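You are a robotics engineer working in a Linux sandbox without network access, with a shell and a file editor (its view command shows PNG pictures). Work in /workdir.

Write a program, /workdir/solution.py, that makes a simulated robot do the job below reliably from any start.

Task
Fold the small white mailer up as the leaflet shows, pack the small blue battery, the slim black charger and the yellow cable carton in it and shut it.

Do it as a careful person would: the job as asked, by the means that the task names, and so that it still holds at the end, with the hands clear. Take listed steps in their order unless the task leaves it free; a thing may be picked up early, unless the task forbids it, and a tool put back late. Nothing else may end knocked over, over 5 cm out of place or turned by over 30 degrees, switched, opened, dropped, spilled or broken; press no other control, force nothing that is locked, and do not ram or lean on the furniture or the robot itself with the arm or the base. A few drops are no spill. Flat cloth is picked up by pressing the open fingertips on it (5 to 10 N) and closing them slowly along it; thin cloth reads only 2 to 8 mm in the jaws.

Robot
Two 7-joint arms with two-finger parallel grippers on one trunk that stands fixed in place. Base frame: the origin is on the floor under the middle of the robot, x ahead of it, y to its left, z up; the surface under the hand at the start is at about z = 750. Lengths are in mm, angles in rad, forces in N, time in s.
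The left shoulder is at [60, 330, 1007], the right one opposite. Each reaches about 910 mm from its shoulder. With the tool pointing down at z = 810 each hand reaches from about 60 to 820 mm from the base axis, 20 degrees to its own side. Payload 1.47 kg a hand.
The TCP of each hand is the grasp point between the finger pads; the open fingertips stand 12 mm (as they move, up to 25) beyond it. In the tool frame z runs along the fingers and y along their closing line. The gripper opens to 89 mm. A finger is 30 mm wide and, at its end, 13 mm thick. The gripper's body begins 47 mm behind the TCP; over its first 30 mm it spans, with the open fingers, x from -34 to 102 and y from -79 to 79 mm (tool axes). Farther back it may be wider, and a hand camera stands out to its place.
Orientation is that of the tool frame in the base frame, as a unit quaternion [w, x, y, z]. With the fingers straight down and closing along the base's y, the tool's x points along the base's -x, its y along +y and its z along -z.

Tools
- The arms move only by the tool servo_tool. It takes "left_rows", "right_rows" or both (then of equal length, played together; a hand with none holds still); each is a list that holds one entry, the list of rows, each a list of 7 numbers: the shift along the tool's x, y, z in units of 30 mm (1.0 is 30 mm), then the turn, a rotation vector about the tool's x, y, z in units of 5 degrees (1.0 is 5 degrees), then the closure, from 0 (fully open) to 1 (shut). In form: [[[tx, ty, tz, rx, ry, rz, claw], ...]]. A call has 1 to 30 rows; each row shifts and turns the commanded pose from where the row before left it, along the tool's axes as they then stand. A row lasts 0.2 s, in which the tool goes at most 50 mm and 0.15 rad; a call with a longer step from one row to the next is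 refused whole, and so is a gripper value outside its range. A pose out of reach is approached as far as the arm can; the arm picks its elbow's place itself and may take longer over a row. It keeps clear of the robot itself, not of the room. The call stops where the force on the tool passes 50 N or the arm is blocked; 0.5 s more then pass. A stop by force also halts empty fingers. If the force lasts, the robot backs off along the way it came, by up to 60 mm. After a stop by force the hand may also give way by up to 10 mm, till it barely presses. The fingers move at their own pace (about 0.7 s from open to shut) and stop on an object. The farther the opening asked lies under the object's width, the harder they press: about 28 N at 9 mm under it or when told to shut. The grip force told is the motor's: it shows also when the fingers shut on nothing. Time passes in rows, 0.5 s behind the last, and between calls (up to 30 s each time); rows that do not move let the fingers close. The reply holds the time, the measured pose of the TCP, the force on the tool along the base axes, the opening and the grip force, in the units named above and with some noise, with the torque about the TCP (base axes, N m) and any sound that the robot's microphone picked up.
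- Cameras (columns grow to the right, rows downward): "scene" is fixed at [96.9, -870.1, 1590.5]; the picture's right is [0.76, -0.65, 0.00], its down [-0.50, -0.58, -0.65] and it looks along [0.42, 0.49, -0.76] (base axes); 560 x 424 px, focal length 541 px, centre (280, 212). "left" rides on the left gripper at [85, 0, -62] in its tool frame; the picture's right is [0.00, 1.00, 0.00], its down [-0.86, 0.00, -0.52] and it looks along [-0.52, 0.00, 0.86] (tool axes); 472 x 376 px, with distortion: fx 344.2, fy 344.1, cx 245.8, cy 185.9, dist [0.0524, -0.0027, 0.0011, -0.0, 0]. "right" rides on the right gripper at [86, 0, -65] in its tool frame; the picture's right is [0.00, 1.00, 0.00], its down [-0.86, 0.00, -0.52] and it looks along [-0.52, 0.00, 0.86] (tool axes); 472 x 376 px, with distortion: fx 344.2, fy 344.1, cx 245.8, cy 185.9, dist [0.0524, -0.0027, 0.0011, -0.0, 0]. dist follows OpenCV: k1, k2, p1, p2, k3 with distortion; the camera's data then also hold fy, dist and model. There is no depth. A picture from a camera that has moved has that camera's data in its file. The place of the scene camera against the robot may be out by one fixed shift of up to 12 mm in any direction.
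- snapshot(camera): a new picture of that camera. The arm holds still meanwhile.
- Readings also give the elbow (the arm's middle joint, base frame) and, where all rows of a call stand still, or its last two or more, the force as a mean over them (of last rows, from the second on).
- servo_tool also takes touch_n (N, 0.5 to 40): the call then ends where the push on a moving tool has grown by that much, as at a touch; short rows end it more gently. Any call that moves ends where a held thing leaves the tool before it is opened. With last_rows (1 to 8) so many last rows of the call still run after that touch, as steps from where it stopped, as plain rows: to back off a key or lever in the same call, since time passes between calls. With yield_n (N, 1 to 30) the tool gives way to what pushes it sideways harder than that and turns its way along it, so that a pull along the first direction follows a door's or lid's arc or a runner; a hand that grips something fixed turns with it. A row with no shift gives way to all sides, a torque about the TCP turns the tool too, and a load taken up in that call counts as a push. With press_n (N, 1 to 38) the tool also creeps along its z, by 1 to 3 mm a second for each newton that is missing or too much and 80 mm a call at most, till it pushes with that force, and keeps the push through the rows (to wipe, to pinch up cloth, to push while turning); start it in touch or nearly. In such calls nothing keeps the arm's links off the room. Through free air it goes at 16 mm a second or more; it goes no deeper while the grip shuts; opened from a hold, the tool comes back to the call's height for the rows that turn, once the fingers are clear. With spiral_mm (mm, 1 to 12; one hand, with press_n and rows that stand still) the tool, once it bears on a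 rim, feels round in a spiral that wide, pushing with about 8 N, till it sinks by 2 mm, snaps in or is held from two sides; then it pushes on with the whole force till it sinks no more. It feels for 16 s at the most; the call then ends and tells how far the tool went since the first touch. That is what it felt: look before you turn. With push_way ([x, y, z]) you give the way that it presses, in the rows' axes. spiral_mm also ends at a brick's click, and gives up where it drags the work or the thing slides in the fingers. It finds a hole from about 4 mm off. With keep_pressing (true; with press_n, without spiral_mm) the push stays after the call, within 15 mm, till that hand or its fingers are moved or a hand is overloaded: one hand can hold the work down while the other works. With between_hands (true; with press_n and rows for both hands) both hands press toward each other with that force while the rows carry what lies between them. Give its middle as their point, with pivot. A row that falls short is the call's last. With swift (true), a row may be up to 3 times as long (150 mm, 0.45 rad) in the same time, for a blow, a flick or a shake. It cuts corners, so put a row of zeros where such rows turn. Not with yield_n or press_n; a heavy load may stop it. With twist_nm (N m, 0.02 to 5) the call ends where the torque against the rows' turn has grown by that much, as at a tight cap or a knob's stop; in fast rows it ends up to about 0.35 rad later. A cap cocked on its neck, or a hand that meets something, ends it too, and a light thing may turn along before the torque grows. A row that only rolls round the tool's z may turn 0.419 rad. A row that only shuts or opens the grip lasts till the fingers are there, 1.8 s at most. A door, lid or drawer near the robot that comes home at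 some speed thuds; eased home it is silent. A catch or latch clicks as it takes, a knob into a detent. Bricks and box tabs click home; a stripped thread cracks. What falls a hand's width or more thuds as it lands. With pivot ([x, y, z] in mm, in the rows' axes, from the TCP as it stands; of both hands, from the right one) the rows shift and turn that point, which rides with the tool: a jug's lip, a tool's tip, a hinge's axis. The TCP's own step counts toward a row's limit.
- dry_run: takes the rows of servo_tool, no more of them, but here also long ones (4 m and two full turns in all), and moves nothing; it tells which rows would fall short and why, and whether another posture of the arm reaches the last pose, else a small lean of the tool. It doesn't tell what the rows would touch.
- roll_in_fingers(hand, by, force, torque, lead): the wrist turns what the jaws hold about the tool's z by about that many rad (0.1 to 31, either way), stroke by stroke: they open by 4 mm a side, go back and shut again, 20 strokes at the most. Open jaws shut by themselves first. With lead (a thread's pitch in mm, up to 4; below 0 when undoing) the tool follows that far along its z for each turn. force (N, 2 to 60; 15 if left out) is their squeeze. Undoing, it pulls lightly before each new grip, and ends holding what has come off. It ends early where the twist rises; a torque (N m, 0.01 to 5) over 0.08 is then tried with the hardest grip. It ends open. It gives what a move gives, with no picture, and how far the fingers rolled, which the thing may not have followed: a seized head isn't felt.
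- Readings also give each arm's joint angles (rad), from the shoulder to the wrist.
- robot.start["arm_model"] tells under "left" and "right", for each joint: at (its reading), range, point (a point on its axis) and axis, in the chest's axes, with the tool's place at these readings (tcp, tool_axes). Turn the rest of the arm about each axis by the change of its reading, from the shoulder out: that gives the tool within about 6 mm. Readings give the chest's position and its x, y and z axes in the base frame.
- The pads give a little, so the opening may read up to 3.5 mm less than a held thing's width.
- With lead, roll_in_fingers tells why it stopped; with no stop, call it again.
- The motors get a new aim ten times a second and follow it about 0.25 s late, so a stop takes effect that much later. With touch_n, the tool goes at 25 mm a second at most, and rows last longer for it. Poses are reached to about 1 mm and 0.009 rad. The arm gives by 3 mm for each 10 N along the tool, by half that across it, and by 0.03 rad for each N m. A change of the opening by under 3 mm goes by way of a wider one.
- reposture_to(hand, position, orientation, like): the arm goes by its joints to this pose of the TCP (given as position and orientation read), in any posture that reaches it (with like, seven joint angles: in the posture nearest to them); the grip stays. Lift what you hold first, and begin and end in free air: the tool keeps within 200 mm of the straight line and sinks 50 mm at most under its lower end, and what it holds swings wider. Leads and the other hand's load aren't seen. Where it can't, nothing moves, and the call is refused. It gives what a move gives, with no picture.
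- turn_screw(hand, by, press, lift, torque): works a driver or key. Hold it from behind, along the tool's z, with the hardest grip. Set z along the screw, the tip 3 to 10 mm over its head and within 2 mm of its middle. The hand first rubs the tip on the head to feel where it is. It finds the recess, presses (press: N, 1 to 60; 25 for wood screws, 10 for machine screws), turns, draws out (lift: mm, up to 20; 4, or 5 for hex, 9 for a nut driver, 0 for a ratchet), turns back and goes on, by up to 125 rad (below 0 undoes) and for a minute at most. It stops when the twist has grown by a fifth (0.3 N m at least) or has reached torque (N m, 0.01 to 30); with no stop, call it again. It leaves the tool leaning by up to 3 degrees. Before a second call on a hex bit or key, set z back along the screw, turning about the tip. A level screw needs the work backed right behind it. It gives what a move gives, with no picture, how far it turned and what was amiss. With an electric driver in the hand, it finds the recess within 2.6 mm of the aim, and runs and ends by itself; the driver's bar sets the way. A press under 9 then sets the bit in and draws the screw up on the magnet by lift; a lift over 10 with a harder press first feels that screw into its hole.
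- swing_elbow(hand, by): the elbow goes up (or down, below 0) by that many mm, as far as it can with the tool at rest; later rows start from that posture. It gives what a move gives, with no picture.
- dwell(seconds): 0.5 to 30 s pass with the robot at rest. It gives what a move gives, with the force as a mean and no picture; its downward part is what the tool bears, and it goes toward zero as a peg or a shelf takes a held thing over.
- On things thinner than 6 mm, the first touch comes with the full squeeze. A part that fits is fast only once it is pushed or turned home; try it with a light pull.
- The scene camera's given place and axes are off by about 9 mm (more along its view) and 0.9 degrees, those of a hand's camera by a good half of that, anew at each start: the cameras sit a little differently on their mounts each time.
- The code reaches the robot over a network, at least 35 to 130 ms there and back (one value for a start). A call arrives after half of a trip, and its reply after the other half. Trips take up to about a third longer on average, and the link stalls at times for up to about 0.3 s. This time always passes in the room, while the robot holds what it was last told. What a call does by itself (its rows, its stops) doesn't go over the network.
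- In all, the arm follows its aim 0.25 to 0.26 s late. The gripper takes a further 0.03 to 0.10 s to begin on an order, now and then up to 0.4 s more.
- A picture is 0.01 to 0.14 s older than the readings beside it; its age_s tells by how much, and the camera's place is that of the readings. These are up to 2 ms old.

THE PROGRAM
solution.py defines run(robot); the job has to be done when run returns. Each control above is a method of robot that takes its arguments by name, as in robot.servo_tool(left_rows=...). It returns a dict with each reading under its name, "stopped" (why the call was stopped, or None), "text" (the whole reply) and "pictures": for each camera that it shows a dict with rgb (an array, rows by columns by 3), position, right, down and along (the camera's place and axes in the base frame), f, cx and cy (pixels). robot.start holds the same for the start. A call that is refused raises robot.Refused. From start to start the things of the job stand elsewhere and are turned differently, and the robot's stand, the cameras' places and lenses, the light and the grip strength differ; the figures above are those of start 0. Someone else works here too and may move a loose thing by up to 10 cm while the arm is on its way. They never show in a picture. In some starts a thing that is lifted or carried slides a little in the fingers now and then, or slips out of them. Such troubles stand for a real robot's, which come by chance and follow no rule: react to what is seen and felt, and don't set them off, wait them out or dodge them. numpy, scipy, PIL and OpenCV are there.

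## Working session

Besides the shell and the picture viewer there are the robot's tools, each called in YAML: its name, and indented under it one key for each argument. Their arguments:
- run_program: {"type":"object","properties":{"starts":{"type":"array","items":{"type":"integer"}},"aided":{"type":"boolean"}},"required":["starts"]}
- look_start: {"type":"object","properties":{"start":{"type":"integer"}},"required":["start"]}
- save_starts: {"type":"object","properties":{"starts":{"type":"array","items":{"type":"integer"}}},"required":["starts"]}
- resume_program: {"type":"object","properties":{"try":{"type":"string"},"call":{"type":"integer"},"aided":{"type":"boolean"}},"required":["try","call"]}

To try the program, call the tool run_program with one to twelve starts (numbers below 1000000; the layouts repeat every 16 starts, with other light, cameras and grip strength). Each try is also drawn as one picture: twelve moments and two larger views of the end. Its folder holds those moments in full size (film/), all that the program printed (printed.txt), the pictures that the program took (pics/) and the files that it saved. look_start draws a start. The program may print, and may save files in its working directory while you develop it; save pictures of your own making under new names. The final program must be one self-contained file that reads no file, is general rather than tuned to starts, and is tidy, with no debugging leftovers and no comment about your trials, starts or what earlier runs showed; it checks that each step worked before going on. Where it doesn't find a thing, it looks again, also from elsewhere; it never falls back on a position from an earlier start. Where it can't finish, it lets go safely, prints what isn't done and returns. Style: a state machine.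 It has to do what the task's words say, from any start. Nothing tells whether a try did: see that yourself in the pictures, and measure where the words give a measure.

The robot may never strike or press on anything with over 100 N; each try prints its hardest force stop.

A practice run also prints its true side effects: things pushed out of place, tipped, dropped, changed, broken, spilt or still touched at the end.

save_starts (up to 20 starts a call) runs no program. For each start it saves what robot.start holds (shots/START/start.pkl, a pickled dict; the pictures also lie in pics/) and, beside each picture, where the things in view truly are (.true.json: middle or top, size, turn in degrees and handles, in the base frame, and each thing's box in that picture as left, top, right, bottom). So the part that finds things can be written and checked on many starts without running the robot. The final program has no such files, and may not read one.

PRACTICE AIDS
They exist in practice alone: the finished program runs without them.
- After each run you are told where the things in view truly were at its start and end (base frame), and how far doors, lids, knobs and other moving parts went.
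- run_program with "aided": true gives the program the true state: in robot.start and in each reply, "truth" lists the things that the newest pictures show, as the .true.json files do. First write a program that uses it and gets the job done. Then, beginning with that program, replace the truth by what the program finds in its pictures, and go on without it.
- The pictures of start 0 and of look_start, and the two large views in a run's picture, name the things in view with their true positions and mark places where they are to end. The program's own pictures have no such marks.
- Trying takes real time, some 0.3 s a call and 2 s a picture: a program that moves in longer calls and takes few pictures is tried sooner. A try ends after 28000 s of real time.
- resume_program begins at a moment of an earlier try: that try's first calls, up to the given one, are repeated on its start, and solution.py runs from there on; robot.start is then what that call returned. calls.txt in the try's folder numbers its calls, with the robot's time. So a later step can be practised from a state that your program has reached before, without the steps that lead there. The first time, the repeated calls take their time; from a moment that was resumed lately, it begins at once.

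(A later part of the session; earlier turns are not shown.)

View /workdir/pics/a.png

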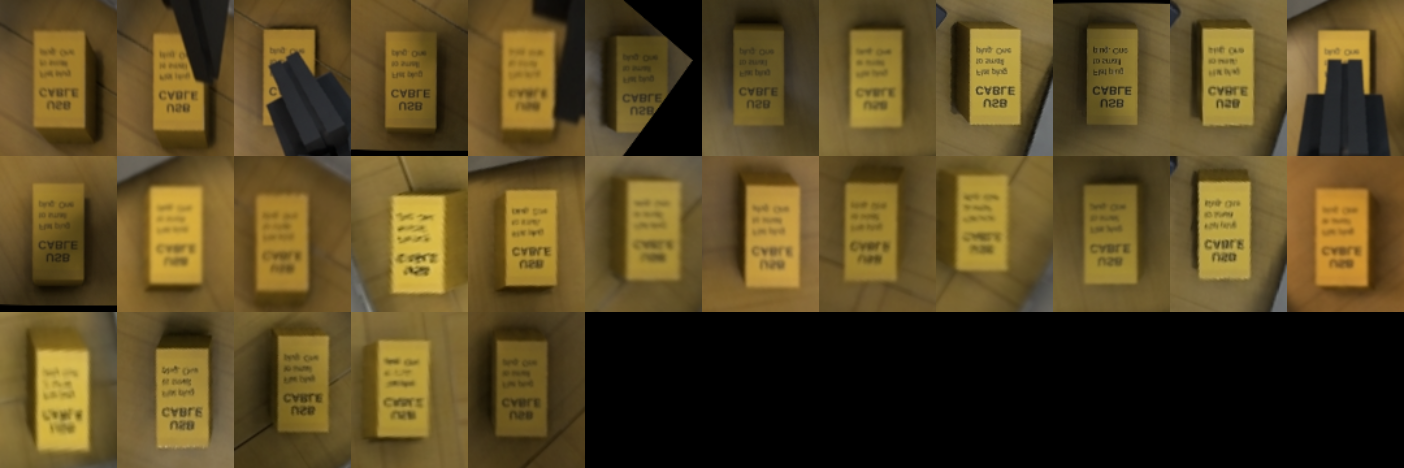

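```bash
cd /workdir && cat dev/a_base.py
```

```text
"""Folds the small white mailer, packs the battery, the charger and the cable carton, and shuts it.

Lengths are in mm, angles in degrees, forces in N.  Most moves are written in the mailer's frame:
its origin lies on the table under the middle of the floor, x runs towards the right wall and
y towards the lid.  Azimuths count from x.  Moves are written for the right hand and mirrored
for the left.  Card springs back, so each crease is folded further than it is to stay.
"""
import itertools
import math
import re
from collections import namedtuple

import cv2
import numpy as np
from scipy.spatial.transform import Rotation
import time #D
_log = open('log.txt', 'w') #D
STOP = None #D
def log(*a): print(*a, file=_log, flush=True) #D

X, Y, Z = np.eye(3)
LEFT, RIGHT = HANDS = ('left', 'right')
SIDE = {LEFT: -1, RIGHT: 1}
OTHER = {LEFT: RIGHT, RIGHT: LEFT}
SHOULDER = {LEFT: np.array([60., 330., 1007.]), RIGHT: np.array([60., -330., 1007.])}
TABLE = 750.
FULL_OPENING = 88.9
TIP = (15., 8.3)                      # half sizes of the shut fingertips
CAMERA, GAZE = np.array([85., 0., -63.]), np.array([-0.52, 0., 0.86])   # in the tool's axes
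WRIST = 247.                          # its distance behind the TCP
REACH = 680.                          # of the wrist, with the elbow still well bent
BRISK = dict(step=48., turn=0.14)      # the most that a row shifts and turns (rad)
ELBOW_OUT = 400.                      # the room's wall may be near


class Trouble(Exception):
    """A step did not work.  `back_to` names an earlier step that has to be done again."""

    def __init__(self, message, back_to=None):
        super().__init__(message)
        self.back_to = back_to


# ---------------------------------------------------------------- geometry

def vec(*values):
    return np.array(values, float)


def norm(v):
    return float(np.linalg.norm(v))


def sind(angle):
    return math.sin(math.radians(angle))


def cosd(angle):
    return math.cos(math.radians(angle))


def wrap(angle):
    return (angle + 180) % 360 - 180


def heading(v):
    return math.degrees(math.atan2(v[1], v[0]))


def flat(azimuth):
    return vec(cosd(azimuth), sind(azimuth), 0)


def expm(rotvec):
    return cv2.Rodrigues(np.asarray(rotvec, float))[0]


def logm(R):
    return Rotation.from_matrix(R).as_rotvec()


def rot(axis, angle):
    return expm(axis / norm(axis) * math.radians(angle))


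def ramp(x, low, high):
    """0 at `low`, 1 at `high`, level beyond."""
    return np.clip((x - low) / (high - low), 0, 1)


class Frame(namedtuple('Frame', 'x y yaw')):
    """A place on the table."""

    @property
    def origin(self):
        return vec(self.x, self.y, TABLE)

    @property
    def axes(self):
        return rot(Z, self.yaw)

    def world(self, points):
        return points @ self.axes.T + self.origin

    def local(self, points):
        return (points - self.origin) @ self.axes


BASE = Frame(0., 0., 0.)


# ---------------------------------------------------------------- hand poses

Way = namedtuple('Way', 'p R claw rows')   # a pose to pass, the closure and the least number of rows


def claw_for(width):
    return 1 - width / FULL_OPENING


def tip_length(claw):
    """How far the fingertips stand beyond the TCP."""
    return float(np.interp(claw, np.linspace(0, 1, 9), [12.1, 16.4, 19.6, 22.0, 23.8, 24.9, 25.4, 25.2, 24.4]))


def grip(camera, lean_to=0., lean=0.):
    """Fingers down with the camera towards one azimuth, then the hand leant towards another."""
    x = flat(camera)
    return rot(flat(lean_to + 90), lean) @ np.column_stack([x, np.cross(-Z, x), -Z])


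def lean_and_camera(R):
    """The reverse of `grip`: the lean as a rotation vector, and the camera's azimuth."""
    axis = np.cross(-Z, R[:, 2])
    lean = axis / norm(axis) * math.atan2(norm(axis), -R[2, 2]) if norm(axis) > 1e-9 else np.zeros(3)
    return lean, heading(expm(-lean) @ R[:, 0])


def tip_at(point, R, width=0., rows=1):
    claw = claw_for(width)
    return Way(vec(*point) - R[:, 2] * tip_length(claw), R, claw, rows)


def corner(point, R, towards, rows=1):
    """Shut fingers with that edge of their tip which lies `towards` a direction at `point`."""
    return tip_at(vec(*point) - R[:, 0] * math.copysign(TIP[0], R[:, 0] @ towards), R, rows=rows)


def viewing(point, R, distance, width=0.):
    """The hand's camera looks at `point` from this distance."""
    return Way(vec(*point) - R @ (CAMERA + distance * GAZE), R, claw_for(width), 1)


def moved(way, *shift):
    return way._replace(p=way.p + vec(*shift))


def drawn_back(way, distance):
    return way._replace(p=way.p - distance * way.R[:, 2])


def turned(way, point, R):
    return way._replace(p=point + R @ (way.p - point), R=R @ way.R)


def slow(way, rows):
    return way._replace(rows=rows)


def mirrored(way, side):
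    if side > 0:
        return way
    mirror = np.diag([-1., 1, 1])
    return way._replace(p=mirror @ way.p, R=mirror @ way.R @ np.diag([1., -1, 1]))


# ---------------------------------------------------------------- motion

class Arm:
    """Foresees an arm's joint angles: it follows the tool with the least joint motion."""

    def __init__(self, model, chest):
        self.model = {key: np.array(value, float) for key, value in model.items()}
        self.chest = vec(*chest)
        self.shoulder = self.chest + self.model['point'][0]

    def forward(self, q):
        """The tool's position and axes, the joints' points, and the Jacobian."""
        model, R, shift, axes, points = self.model, np.eye(3), self.chest, [], []
        for axis, point, turn in zip(model['axis'], model['point'], q - model['at']):
            axes.append(R @ axis)
            points.append(R @ point + shift)
            step = expm(axis * turn)
            shift, R = shift + R @ (point - step @ point), R @ step
        p, axes, points = R @ model['tcp'] + shift, np.array(axes), np.array(points)
        return p, R @ model['tool_axes'].T, points, np.r_[np.cross(axes, p - points).T / 300, axes.T]

    def follow(self, q, p, R, joints=np.ones(7)):
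        """The joint angles for a pose near by, if only some joints may move."""
        for _ in range(2):
            at, axes, _, J = self.forward(q)
            J = J * joints
            step = J.T @ np.linalg.solve(J @ J.T + 1e-4 * np.eye(6), np.r_[(p - at) / 300, logm(R @ axes.T)])
            q = q + step / max(1., abs(step).max() / 0.5)
        return q

    def posture(self, p, R):
        """The joint angles that suit a pose: the elbow up, and turned inwards where it would stand out."""
        q, level = vec(self.model['at'][0], 0, 0, 1.9, 0, 1.2, 0), vec(1, 1, 0, 1, 1, 1, 1)
        q[0] += math.radians(wrap(heading(p - self.shoulder) - heading(self.forward(q)[0] - self.shoulder))) \
            * self.model['axis'][0, 2]
        at, axes = self.forward(q)[:2]
        (lean, camera), goal_lean = lean_and_camera(axes), lean_and_camera(R)[0]
        for t in (0.25, 0.5, 0.75, 1.):
            q = self.follow(q, at + t * (p - at), expm(lean + t * (goal_lean - lean)) @ grip(camera), level)
        q[6] += logm(self.forward(q)[1].T @ R)[2] * np.sign(self.model['axis'][6] @ self.model['tool_axes'][2])
        q = self.follow(q, p, R, level)
        q[6] = (q[6] + 3.25) % math.tau - 3.25
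        while q[1] < 0 and q[2] < 0.7 and q[6] > -2.9 and abs(self.elbow(q)[1]) > ELBOW_OUT - 35:
            q = self.follow(q + vec(-0.15, 0, 0.15, 0, 0, 0, 0), p, R, level)
        return q

    def ease(self, p, R):
        """How far, roughly in mm, a pose keeps from the arm's limits; and the arm's elbow, wrist and tool there."""
        q = self.posture(p, R)
        at, _, points, _ = self.forward(q)
        wrist = p - WRIST * R[:, 2]
        return min(640 - norm(points[5] - points[0]) - 5 * norm(at - p),
                   300 * (2.93 - q[3]), 200 * (q[5] - 0.15), 150 * (2.95 - abs(q[6])),
                   *(norm((wrist - shoulder)[:2]) - 190 for shoulder in SHOULDER.values())), \
            np.array([points[3], points[5], wrist, p])

    def elbow(self, q):
        return self.forward(q)[2][3]

    def stations(self, start, goal, tolerance):
        """Postures up to `goal`, so close together that the tool keeps to its straight line between them."""
        (p0, R0), (p1, R1) = self.forward(start)[:2], self.forward(goal)[:2]
        middle = (start + goal) / 2
        p, R = self.forward(middle)[:2]
        along = R0[:, 2] + R1[:, 2]
        tilt, off = np.cross(R[:, 2], along / norm(along)), (p0 + p1) / 2 - p
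        if norm(off) + 100 * norm(tilt) < tolerance or abs(goal - start).max() < 0.4:
            return [goal]
        middle = self.follow(middle, p + off, expm(tilt) @ R, vec(1, 1, 0, 1, 1, 1, 1))
        return self.stations(start, middle, tolerance * 1.1) + self.stations(middle, goal, tolerance * 1.1)


class Hands:
    """Moves both hands through poses given in `frame`, and tells their readings in it."""

    def __init__(self, robot):
        self.robot = robot
        self.reading = robot.start
        self.frame = BASE
        self.heard = ''
        self.arm = {h: Arm(robot.start['arm_model'][h], robot.start['chest position']) for h in HANDS}
        self.claw = {h: float(np.clip(claw_for(self.width(h)), 0, 1)) for h in HANDS}
        self.command = {h: self.measured(h) for h in HANDS}
        self.calls = 0; self.card = {}; self.mock = type(robot).__name__ == 'Fake'; globals()['BOT'] = self; self.truth = {} #D
        self.note(robot.start) #D
        for h in HANDS: #D
            if robot.start[h + '_gripper_force'] > 10: self.claw[h] = 1. #D
            if norm(self.force(h)) > 4: self.command[h] = (self.command[h][0] - self.give(h) @ self.force(h), self.command[h][1]) #D

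    def note(self, r): #D
        for t in r.get('truth', []): self.truth[t['name']] = t #D
    def say(self, tag, hs=HANDS, **card): #D
        self.card.update(card) #D
        if self.mock and self.robot.rec: self.robot.rec[-1]['tag'] = tag #D
        L = self.reading; f = lambda a: '(' + ' '.join('%.0f' % x for x in a) + ')' #D
        o = ' '.join(f"{''.join(w[0] for w in t['name'][19:].split())}={t['now']:.0f}" for t in sorted(L.get('truth', []), key=lambda t: t['name']) if 'now' in t and 'mailer' in t['name'] and abs(t['now']) > 2) #D
        for t in L.get('truth', []): #D
            if t['name'] == 'small white mailer': o += f" M{f(self.frame.local(vec(*t['centre'])))} y{wrap(t['yaw'] - self.frame.yaw):.0f} t{t['tilt']}" #D
        log(f'[{self.calls}] {tag} t={L["clock"]:.0f}', *[f'{h[0]}{f(self.tip(h))}F{f(self.force(h))}' + (f'w{self.width(h):.1f}' if self.width(h) > 0.5 else '') for h in hs], o) #D
    def seen(self, place, angles, share, before): #D
        t = self.truth.get('small white mailer'); d = lambda a, b: '(%.1f %.1f %.1f)' % (*a.local(b.origin)[:2], wrap(b.yaw - a.yaw)) #D
        log(f'   [{self.calls}] look share {share:.2f} moved', d(before, place), 'at', np.round(place).tolist(), {k: round(angles[k]) for k in Eyes.SHAKY if k in angles}, 'err ' + d(Frame(*t['centre'][:2], t['yaw']), place) if t else '') #D
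    def keep(self, kind, views, **more): #D
        if not self.mock: __import__('pickle').dump(dict(pictures=[(v.hand, v.picture, v.mount.copy()) for v in views], truth=self.truth, hands={h: (*self.measured(h), self.width(h)) for h in HANDS}, **more), open(f'{kind}_{self.calls:03d}.pkl', 'wb')) #D
    def cheat(self, name, place, share, period=360): #D
        t = self.truth.get(name) #D
        if not t: return place, share #D
        true = Frame(*t['centre'][:2], place.yaw + wrap((t['yaw'] - place.yaw) * 360 / period) * period / 360) #D
        if share < 0.56 or norm(true.origin - place.origin) + abs(true.yaw - place.yaw) > 6: log('   CHEAT'); return true, 1. #D
        return place, share #D
    def saw(self, thing, score, place): #D
        t = self.truth.get(thing.name) #D
        log(f'   [{self.calls}] saw {thing.name} {score:.2f}', np.round(place).tolist(), 'err %.0f %.0f %.0f' % (place.x - t['centre'][0], place.y - t['centre'][1], wrap(2 * (place.yaw - t['yaw'])) / 2) if t else '') #D
    def measured(self, hand):
        return vec(*self.reading[hand + '_position']), \
            Rotation.from_quat(np.roll(self.reading[hand + '_orientation'], -1)).as_matrix()

    def joints(self, hand):
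        return vec(*self.reading[hand + '_joint angles'])

    def width(self, hand):
        return self.reading[hand + '_width']

    def tip(self, hand):
        p, R = self.measured(hand)
        return self.frame.local(p + R[:, 2] * tip_length(claw_for(self.width(hand))))

    def force(self, hand):
        return vec(*self.reading.get(hand + '_mean force', self.reading[hand + '_ft_force'])) @ self.frame.axes

    def give(self, hand):
        """The arm's compliance in mm/N, which depends on how far it reaches out."""
        out = (self.command[hand][0] - SHOULDER[hand])[:2]
        k = 450 / norm(out)
        stiffness = [[1.72, 0, -0.95 * k ** 0.6], [0, 1.17 * k ** 0.9, 0], [-0.95 * k ** 0.6, 0, 2.11 * k]]
        axes = rot(Z, heading(out) - self.frame.yaw)
        return axes @ np.linalg.inv(stiffness) @ axes.T

    def aim(self, hand, shift=(0, 0, 0), rows=1):
        """The pose that the hand was last told, shifted."""
        p, R = self.command[hand]
        return Way(self.frame.local(p) + vec(*shift), self.frame.axes.T @ R, self.claw[hand], rows)

    def risen(self, hand, height):
        return self.aim(hand, max(0., height - self.tip(hand)[2]) * Z)

    def unloaded(self, hand, shift=(0, 0, 0), rows=1):
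        """The pose in which the hand stands where it does, but bears no load."""
        return self.aim(hand, self.give(hand) @ self.force(hand) + vec(*shift), rows)

    def bearing(self, hand, force):
        """The pose in which the hand would bear `force`."""
        shift = 0.9 * self.give(hand) @ (self.force(hand) - force)
        shift *= not self.mock #D
        return self.aim(hand, shift, max(2, math.ceil(norm(shift) / 3.5)))

    def interpolate(self, start, ways, step, turn):
        """One pose a row, in the base frame."""
        p, (lean, camera), poses = start[0], lean_and_camera(start[1]), []
        for way in ways:
            goal = self.frame.world(way.p)
            goal_lean, goal_camera = lean_and_camera(self.frame.axes @ way.R)

            def between(t):
                return expm(lean + t * (goal_lean - lean)) @ grip(camera + t * wrap(goal_camera - camera))
            angle = 8 * max(norm(logm(between(t).T @ between(t + 1 / 8))) for t in (0, 3 / 8, 7 / 8))
            rows = max(way.rows, math.ceil(norm(goal - p) / step - 1e-6), math.ceil(angle / turn))
            poses += [(p + t * (goal - p), between(t), way.claw) for t in np.arange(1, rows + 1) / rows]
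            p, lean, camera = goal, goal_lean, goal_camera
        return poses

    def play(self, poses, **options):
        """One call of the servo."""
        rows = {}
        for hand, path in poses.items():
            (p, R), steps = self.command[hand], []
            for next_p, next_R, claw in path:
                step = (*(next_p - p) @ R / 30, *np.degrees(logm(R.T @ next_R)) / 5, claw)
                steps.append([round(float(value), 5) for value in step])
                p, R = next_p, next_R
            rows[hand + '_rows'] = [steps]
        self.reading = self.robot.servo_tool(**rows, **options)
        self.heard += ' '.join(re.findall(r'heard:.*', self.reading['text']))
        self.calls += 1; self.note(self.reading) #D
        odd = [l for l in self.reading['text'].split('\n') if l.split(':')[0].replace('left_','').replace('right_','') not in ('clock','position','orientation','ft_force','torque','width','gripper_force','joint angles','elbow','chest position','chest axes','mean force','still pressing with') and 'stops so far' not in l and 'allow a turn' not in l and 'as much as was asked' not in l and l] #D
        if odd and 'touch_n' not in options: log('   ODD', self.calls, [o.replace('approached as far as the arm can', '')[:150] for o in odd], [np.round(self.joints(h), 1).tolist() for h in HANDS] if 'reach' in str(odd) else '') #D
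        if self.reading['left_elbow'][1] > 425 and LEFT in poses: log('   ELBOW', np.round(self.reading['left_elbow'])) #D
        stopped = self.reading['stopped'] or ('out of reach' in self.reading['text'] and 'out of reach')
        for hand in HANDS if stopped else poses:
            p, R = self.measured(hand)
            if hand in poses:
                aim, turn, self.claw[hand] = poses[hand][-1]
            if stopped:
                self.command[hand] = p, R
                continue
            if norm(self.reading[hand + '_ft_force']) < 2.5:   # in free air the reading shows how the aim has drifted
                aim = aim + min(0.7, 0.1 + norm(aim - self.command[hand][0]) / 150) * (p - aim)
                turn = expm(0.5 * logm(R @ turn.T)) @ turn
            self.command[hand] = aim, turn
        return stopped

    def go(self, ways, step=40., turn=0.13, **options):
        """Plays the hands' ways together.  Returns whether a touch that was asked for ended them."""
        todo = {hand: self.interpolate(self.command[hand], path, step, turn) for hand, path in ways.items() if path}
        remaining = max(map(len, todo.values()), default=0)
        todo = {hand: poses + poses[-1:] * (remaining - len(poses)) for hand, poses in todo.items()}
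        while remaining:
            count, before = min(remaining, 30), dict(self.command)
            stopped = self.play({hand: poses[:count] for hand, poses in todo.items()}, **options)
            if stopped and 'held thing' in stopped:
                # Card that glides along a finger is reported as lost; the steps' own checks tell a real loss.
                row = re.search(r'row (\d+)', self.reading['text'])
                count = min(count, max(1, int(row.group(1)) - 1)) if row else count
                for hand in set(HANDS) - set(todo):
                    todo[hand] = [(*before[hand], self.claw[hand])] * remaining
                self.heard += ' lost'
            elif stopped:
                if 'touch_n' in options and 'reach' not in stopped:
                    return True
                raise Trouble(f'the arm stopped ({stopped})')
            todo = {hand: poses[count:] for hand, poses in todo.items()}
            remaining -= count
        return False

    def move(self, hand, *ways, **options):
        return self.go({hand: list(ways)}, **options)

    def in_reach(self, hand, way):
        """The way, shifted level until the wrist is neither too far from its shoulder nor too near either."""
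        for name, shoulder in SHOULDER.items():
            x, y, z = self.frame.world(way.p - WRIST * way.R[:, 2]) - shoulder
            distance = math.hypot(x, y)
            allowed = np.clip(distance, 205, math.sqrt(REACH ** 2 - z ** 2) if name == hand else math.inf)
            way = way._replace(p=way.p + (allowed / distance - 1) * vec(x, y, 0) @ self.frame.axes)
        return way

    def wanders(self, hand, ways):
        """Whether the servo would leave the arm in an awkward posture, or swing its elbow out on the way."""
        arm, q = self.arm[hand], self.joints(hand)
        limit = max(ELBOW_OUT, abs(arm.elbow(q)[1]) + 1)
        for p, R, _ in self.interpolate(self.command[hand], ways, *BRISK.values()):
            q = arm.follow(q, p, R)
            if abs(arm.elbow(q)[1]) > limit:
                return True
        return abs(q - arm.posture(p, R)).max() > 0.5

    def by_joints(self, hand, way):
        """Goes to a pose and into the posture that suits it."""
        arm, goal = self.arm[hand], (self.frame.world(way.p), self.frame.axes @ way.R)
        if abs(way.claw - self.claw[hand]) > 0.01:
            self.move(hand, self.aim(hand)._replace(claw=way.claw))
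        height = max(0., min(self.tip(hand)[2], way.p[2]))
        stations = arm.stations(self.joints(hand), arm.posture(*goal), 8 + height / 6)
        for q in stations:
            p, R = goal if q is stations[-1] else arm.forward(q)[:2]
            self.reading = self.robot.reposture_to(
                hand=hand, position=p.tolist(), orientation=np.roll(Rotation.from_matrix(R).as_quat(), 1).tolist(),
                like=np.clip(q, *arm.model['range'].T).tolist())
            self.command[hand] = self.measured(hand)
            self.calls += 1; self.note(self.reading); abs(q - self.joints(hand)).max() > 0.2 and log('   POSTURE', np.degrees(q).round(), np.degrees(self.joints(hand)).round()) #D
            if self.reading['stopped']:
                raise Trouble(f"the arm stopped ({self.reading['stopped']})")

    def travel(self, ways):
        """Brisk moves through free air, one hand after the other."""
        for hand, path in ways.items():
            plain = []
            for way in (self.in_reach(hand, way) for way in path):
                if not self.wanders(hand, plain + [way]):
                    plain.append(way)
                    continue
                self.move(hand, *plain, **BRISK)
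                plain = []
                try:
                    self.by_joints(hand, way)
                except self.robot.Refused as why:
                    log('   REFUSED', why) #D
                    plain = [way]
            self.move(hand, *plain, **BRISK)

    def press(self, hand, force):
        """Builds up a downward push in two steps."""
        for share in (0.75, 1.):
            self.move(hand, self.bearing(hand, share * force * Z))
```

```bash
cd /workdir && cat dev/b_eyes.py
```

```text
# ---------------------------------------------------------------- the mailer and the things

CARD = 2.8
CREASE = 51.6      # of the front and the back wall, from the middle of the floor
WALL = 62.7
LID = 99.6
RIM = 66.          # height of the folded side walls
SIDE_WALL = 84.8   # their middle

Panel = namedtuple('Panel', 'parent hinge axis outline')


def mailer_panels():
    """The panels as they lie in the flat blank, parents first."""
    def symmetric(half):
        return half + [(-x, y) for x, y in reversed(half)]

    panels = {
        'floor': Panel(None, (0, 0), X, symmetric([(88.2, -CREASE), (88.2, CREASE)])),
        'front': Panel('floor', (0, -CREASE), -X,
                       symmetric([(84.7, -CREASE), (84.7, -114.4), (10.5, -114.4), (7.4, -107), (0.5, -104)])),
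        'back': Panel('floor', (0, CREASE), X, symmetric([(84.7, CREASE), (84.7, 114.4)])),
        'lid': Panel('back', (0, 114.4), X, symmetric([(77.3, 114.4), (77.3, 214)])),
        'flap': Panel('lid', (0, 214), X, symmetric([(72, 214), (72, 250), (69, 260), (62, 266.5), (52, 269)]))}
    ear = [(84.7, 54.3), (130, 54.3), (132.5, 57), (132.5, 95.5), (107.5, 110.3), (84.7, 111.3)]
    wing = [(77.3, 116.5), (88, 118), (100, 124), (112, 134), (122, 146), (130.5, 159), (130.5, 186.5), (77.3, 205)]
    for hand, side in SIDE.items():
        for name, parent, outline in (
                ('outer', 'floor', [(88.2, -52), (151.3, -52), (151.3, 52), (88.2, 52)]),
                ('top', hand + ' outer', [(151.3, -48.5), (158.1, -48.5), (158.1, 48.5), (151.3, 48.5)]),
                ('inner', hand + ' top', [(158.1, -48.2), (217.7, -45.3), (217.7, 45.3), (158.1, 48.2)]),
                ('front ear', 'front', [(x, -y) for x, y in ear]),
                ('back ear', 'back', ear),
                ('wing', 'lid', wing)):
            panels[f'{hand} {name}'] = Panel(parent, (side * outline[0][0], 0), -side * Y,
                                             [(side * x, y) for x, y in outline])
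    return panels


PANELS = mailer_panels()


def folded(angles):
    """Each panel's outline and normal with the creases at these angles."""
    tipped = rot(-X, angles.get('tipped', 0.))   # the lid's weight can tip the floor up about its back crease
    placed, faces = {None: (tipped, CREASE * (Y - tipped @ Y))}, {}
    for name, panel in PANELS.items():
        R, shift = placed[panel.parent]
        turn, hinge = rot(panel.axis, angles.get(name, 0.)), vec(*panel.hinge, CARD / 2)
        R, shift = placed[name] = R @ turn, R @ (hinge - turn @ hinge) + shift
        faces[name] = np.array([vec(*point, CARD / 2) for point in panel.outline]) @ R.T + shift, R[:, 2]
    return faces


Thing = namedtuple('Thing', 'name colour width length height label')   # label: the width of the print on its top
BATTERY = Thing('small blue battery', 'blue', 55., 71., 19., 42.)
CHARGER = Thing('slim black charger', 'black', 36., 56., 16., 10.)
CARTON = Thing('yellow cable carton', 'yellow', 40., 75., 16., 12.)


# ---------------------------------------------------------------- sight

class View:
    """A hand camera's picture.  `mount` corrects the camera's given place: a shift and a turn in its own axes."""

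    def __init__(self, hand, picture, mount):
        self.hand, self.picture, self.mount = hand, picture, mount
        self.axes = np.array([picture['right'], picture['down'], picture['along']], float).T
        self.rgb = cv2.GaussianBlur(np.asarray(picture['rgb'], np.float32), (0, 0), 0.7) + 2
        red, green, blue = cv2.split(self.rgb)
        self.pale = blue / green                       # about 1 for card, 0.5 for the table
        wood = (self.pale < 0.62) & (green > 30)
        self.level = float(np.median(green[wood])) if wood.sum() > 2000 else 0.6 * float(np.median(green))
        lit = ramp(green / self.level, 0.45, 0.65)
        self.card = ramp(self.pale, 0.66, 0.78) * ramp(self.pale, 1.35, 1.2) * lit
        self.table = ramp(self.pale, 0.72, 0.6) * ramp(green / self.level, 0.3, 0.45) * ramp(red / green, 0.95, 1.05)

    @property
    def eye(self):
        return vec(*self.picture['position']) + self.axes @ self.mount[:3]

    def project(self, points):
        picture = self.picture
        seen = (points - self.eye) @ (self.axes @ expm(self.mount[3:] / 400))
        depth = np.maximum(seen[..., 2], 1.)
        x, y = np.clip(seen[..., 0] / depth, -3, 3), np.clip(seen[..., 1] / depth, -3, 3)
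        k1, k2, p1, p2, k3 = picture.get('dist', (0, 0, 0, 0, 0))
        r2 = x * x + y * y
        near = np.minimum(r2, 1.)
        gain = 1 + near * (k1 + near * (k2 + near * k3))
        x, y = x * gain + 2 * p1 * x * y + p2 * (r2 + 2 * x * x), y * gain + p1 * (r2 + 2 * y * y) + 2 * p2 * x * y
        return np.stack([picture['cx'] + picture['f'] * x, picture['cy'] + picture.get('fy', picture['f']) * y], -1)

    @staticmethod
    def sample(image, pixels):
        """The image at a two-dimensional array of pixels; 0 outside of it."""
        return cv2.remap(np.asarray(image, np.float32), pixels.astype(np.float32), None, cv2.INTER_LINEAR)

    def plan(self, image, middle, cells, cell, height=0.):
        """The image laid on the table: a square map whose rows run along the base's x."""
        steps = np.arange(-cells, cells + 1) * cell
        x, y = np.meshgrid(middle[0] + steps, middle[1] + steps, indexing='ij')
        return self.sample(image, self.project(np.stack([x, y, np.full_like(x, TABLE + height)], -1)))

    def pixels(self, place, length):
        """How many pixels a length on the table takes up, as an odd number."""
        return 1 + 2 * round(length / 2 * self.picture['f'] / norm(vec(*place[:2], TABLE) - self.eye))

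    def on_table(self, points):
        """The places on the table that the points hide."""
        eye = self.eye
        return eye + (points - eye) * (eye[2] - TABLE) / np.maximum(eye[2] - points[..., 2:], 20)

    def mask(self, outlines):
        mask = np.zeros(self.pale.shape, np.uint8)
        for outline in outlines:
            cv2.fillPoly(mask, [np.round(8 * self.project(outline)).astype(np.int32)], 1, shift=3)
        return mask

    def colour(self, name, ground):
        """How much each pixel looks like one of the things as it lies on this ground."""
        red, green, blue = cv2.split(self.rgb)
        if name == 'blue':
            return ramp(blue / red, 1.25, 1.5) * ramp(blue / self.level, 0.3, 0.5)
        known = (ground > 0.5).astype(np.float32)
        contrast = green * (cv2.blur(known, (91, 91)) + 0.02) / (cv2.blur(green * known, (91, 91)) + 0.02 * self.level)
        if name == 'black':
            return ramp(self.pale, 0.62, 0.75) * ramp(self.pale, 1.5, 1.3) * ramp(contrast, *(
                (0.7, 0.5) if ground is self.card else (1.0, 0.8)))
        return ramp(self.pale, 0.66, 0.56) * (1 if ground is self.card else ramp(contrast, 1.1, 1.3))


def search(views, images, outlines, middle, span, yaws, cell, ring):
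    """Lays a thing's silhouette on the table at all places and yaws, and returns the best score and place.

    `images(view)` gives the evidence for lying inside the silhouette and in a ring around it.
    """
    reach = max(np.abs(outline[:, :2]).max() for outline in outlines)
    half, cells = int((1.5 * reach + 40 + ring) / cell), int(span / cell)
    maps = [[view.plan(image, middle, half + cells, cell) for image in images(view)] for view in views]
    disc = cv2.getStructuringElement(cv2.MORPH_ELLIPSE, (2 * round(ring / cell) + 1,) * 2)
    best = (-math.inf, None)
    for yaw in yaws:
        frame, scores = Frame(*middle[:2], yaw), 0.
        for view, (within, around) in zip(views, maps):
            inside = np.zeros((2 * half + 1,) * 2, np.uint8)
            for outline in outlines:
                points = (view.on_table(frame.world(outline)) - frame.origin)[:, 1::-1] / cell + half
                cv2.fillPoly(inside, [np.round(8 * points).astype(np.int32)], 1, shift=3)
            for image, shape in ((within, inside), (around, cv2.dilate(inside, disc) - inside)):
                weights = shape.astype(np.float32) / max(1, int(shape.sum()))
                scores = scores + cv2.matchTemplate(image, weights, cv2.TM_CCORR) / (2 * len(views))
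        index = np.unravel_index(scores.argmax(), scores.shape)
        if scores[index] > best[0]:
            best = float(scores[index]), Frame(*(vec(*middle[:2]) + (vec(*index) - cells) * cell), yaw)
    return best


class Eyes:
    """Finds the mailer and the things with the hand cameras, which it first calibrates on the flat blank."""

    SHAKY = {'front': 6., 'back': 10., 'lid': 8., 'tipped': 10.}   # creases whose angle is fitted too, and how far it may be off

    def __init__(self, robot):
        self.robot = robot
        self.mount = {hand: np.zeros(6) for hand in HANDS}

    def view(self, hand, reply=None):
        reply = reply or self.robot.snapshot(camera=hand)
        BOT.note(reply); BOT.calls += 'clock' not in reply #D
        return View(hand, reply['pictures'][hand], self.mount[hand])

    @staticmethod
    def rim(view, frame, faces, spacing=6.):
        """Points along the edges of the faces that the camera sees, and which way their edges run."""
        eye, points, along = frame.local(view.eye), [], []
        for name, (outline, normal) in faces.items():
            outline = outline + normal * math.copysign(CARD / 2, normal @ (eye - outline[0]))
            for start, end in zip(outline, np.roll(outline, -1, 0)):
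                count = max(1, int(norm(end - start) / spacing + 1e-6))
                points.append(start + (np.arange(count)[:, None] + 0.5) / count * (end - start))
                along.append(np.tile((end - start) / norm(end - start), (count, 1)))
        return frame.world(np.vstack(points)), np.vstack(along) @ frame.axes.T

    def edges(self, view, frame, faces, reach):
        """Looks across the expected silhouette for the step from card to table.

        Returns which points of the rim found it, their outward normals and the step's pixels, and
        how many points could have found it.
        """
        points, along = self.rim(view, frame, faces)
        pixels = view.project(points)
        tangent = view.project(points + along) - pixels
        tangent /= np.linalg.norm(tangent, axis=1, keepdims=True) + 1e-9
        normal = tangent[:, ::-1] * (1, -1)
        mask = view.mask(frame.world(outline + way * CARD / 2 * up) for outline, up in faces.values() for way in (-1, 1))
        across = vec(-5, -3.5, 3.5, 5)[:, None]
        covered = view.sample(mask, pixels[:, None] + normal[:, None] * across).reshape(-1, 2, 2).mean(2)
        normal *= np.where(covered[:, :1] > covered[:, 1:], 1, -1)
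        size = vec(*mask.shape[::-1])
        chosen = np.flatnonzero((covered.max(1) > 0.9) & (covered.min(1) < 0.1) & (abs(pixels - size / 2) < size / 2 - 6).all(1))
        if not len(chosen):
            return chosen, normal[:0], pixels[:0], 0
        pixels, normal, tangent = pixels[chosen], normal[chosen], tangent[chosen]
        offsets = np.arange(-reach - 4, reach + 4.1, 0.5)
        line = pixels[:, None] + normal[:, None] * offsets[:, None]
        blue, card, table = (sum(view.sample(image, line + k * tangent[:, None]) for k in (-1, 0, 1)) / 3
                             for image in (view.rgb[..., 2], view.card, view.table))
        step = (blue[:, 6:-10] - blue[:, 10:-6]) / (blue[:, 2:-14] + 1)
        step = step * (card[:, 2:-14] > 0.5) * (np.maximum(table[:, 14:-2], table[:, 16:]) > 0.5)
        peak = np.clip(step.argmax(1), 1, step.shape[1] - 2)
        before, at, after = (step[np.arange(len(peak)), peak + k] for k in (-1, 0, 1))
        found = (at > 0.15) & (at >= before) & (at >= after)
        offset = offsets[peak + 8] + 0.25 * (after - before) / np.maximum(2 * at - before - after, 1e-6)
        visible = (card + table)[:, [len(offsets) // 2 - 7, len(offsets) // 2 + 7]].min(1) > 0.5
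        return chosen[found], normal[found], (pixels + normal * offset[:, None])[found], int((visible | found).sum())

    def fit(self, views, frame, angles, calibrate=False, reaches=(12, 7, 4, 3)):
        """Moves the model's silhouette onto the one seen.  Returns the place, the angles and the matching share."""
        shaky = [name for name in self.SHAKY if angles.get('back' if name == 'lid' else name)]
        hands = sorted({view.hand for view in views}) if calibrate else []
        values = np.r_[frame, 0., [angles.get(name, 0.) for name in shaky], np.ravel([self.mount[h] for h in hands])]
        prior = np.r_[values[:4 + len(shaky)], np.zeros(6 * len(hands))]
        spread = np.r_[15, 15, 6, 0.4, [self.SHAKY[name] for name in shaky], [3, 3, 9, 2.5, 2.5, 2.5] * len(hands)]

        def model(values):
            for hand, mount in zip(hands, values[4 + len(shaky):].reshape(-1, 6)):
                self.mount[hand][:] = mount
            bent = {**angles, **dict(zip(shaky, values[4:]))}
            return Frame(*values[:3]), folded(bent), bent

        def misses(values, seen):
            place, faces, _ = model(values)
            return np.concatenate([((view.project(self.rim(view, place, faces)[0][chosen]) - pixels) * normal).sum(1)
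                                   for view, (chosen, normal, pixels, _) in zip(views, seen)]) + values[3]

        for reach in reaches:
            seen = [self.edges(view, *model(values)[:2], reach) for view in views]
            miss = misses(values, seen)
            if len(miss) < 15:
                return frame, angles, 0.
            slope = np.array([(misses(values + 0.1 * change, seen) - miss) / 0.1 for change in np.eye(len(values))]).T
            update = np.zeros(len(values))
            for scale in (reach, reach / 2, reach / 4, reach / 4):
                weight = 0.5 / (1 + ((miss + slope @ update) / scale) ** 2)
                update = np.linalg.solve(slope.T @ (slope * weight[:, None]) + np.diag(spread ** -2.),
                                         (prior - values) / spread ** 2 - slope.T @ (weight * miss))
            values = values + update
        miss = misses(values, seen)
        self.last = dict(seen=seen, miss=miss, grow=values[3]) #D
        place, _, bent = model(values)
        return place, bent, (abs(miss) < 1.8).sum() / max(50, sum(count for *_, count in seen))

    def find_mailer(self, views, angles, near=None):
        """Like `fit`, after a search around `near` or all over the table."""
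        def images(view):
            return view.card - 2 * view.table, view.table - 0.2 * view.card

        outlines = [outline for outline, _ in folded(angles).values()]
        yaws = near.yaw + np.arange(-48, 49, 4) if near else np.arange(0, 360, 6)
        place = search(views, images, outlines, near or (500, 30), 150 if near else 340, yaws, 8., 24)[1]
        place = search(views, images, outlines, place, 30, place.yaw + np.arange(-6, 7, 2), 3., 15)[1]
        return self.fit(views, place, angles)

    @staticmethod
    def stands_out(view, frame, angles, name):
        """The share of card in the place that a panel would take up if it were not folded."""
        folded_away = view.mask(frame.world(outline) for outline, _ in folded(angles).values())
        place = view.mask([frame.world(folded({**angles, name: 0.})[name][0])]) > cv2.dilate(folded_away, np.ones((9, 9)))
        log('   stands out', name, place.sum(), view.card[place].sum().round(), view.table[place].sum().round()) #D
        return view.card[place].sum() / (view.card[place].sum() + view.table[place].sum() + 60)

    @staticmethod
    def table_edge(views, y):
        """The x of the table's front edge: a step from floor to table that all views place alike."""
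        total = 0.
        for view in views:
            table, top, known = (view.plan(image, (330, y), 100, 2.) for image in
                                 (view.table, np.maximum(view.table, view.card), np.ones_like(view.table)))
            total = total + (table[4:] * (1 - top[:-4]) * (known[:-4] > 0.99)).mean(1)
        total = np.convolve(total, np.ones(3), 'same')
        return 134. + 2 * total.argmax() if total.max() > 0.4 else None

    @staticmethod
    def find_thing(views, thing, near, span, packed=False):
        """The score and the place of a thing; its width lies along the place's yaw."""
        def images(view):
            ground = view.card if packed else view.table
            colour = view.colour(thing.colour, ground)
            whole = cv2.morphologyEx(colour, cv2.MORPH_CLOSE, np.ones((view.pixels(near, thing.label),) * 2))
            return 1.5 * whole - 0.5 - 0.5 * ground * (1 - whole), 1 - 2 * (colour if packed else 1 - ground * (1 - colour))

        top = np.array([(x * thing.width / 2, y * thing.length / 2, thing.height)
                        for x, y in ((-1, -1), (1, -1), (1, 1), (-1, 1))])
        low = top - thing.height * Z * (0.3 if thing is CARTON else 1)   # the carton's sides are as dark as the table
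        outlines = [top] + [np.array([top[i - 1], top[i], low[i], low[i - 1]]) for i in range(4)]
        place = search(views, images, outlines, near, span, range(0, 180, 12), 3., 9)[1]
        return search(views, images, outlines, place, 12, place.yaw + np.arange(-9, 9.1, 1.5), 1., 7)
```

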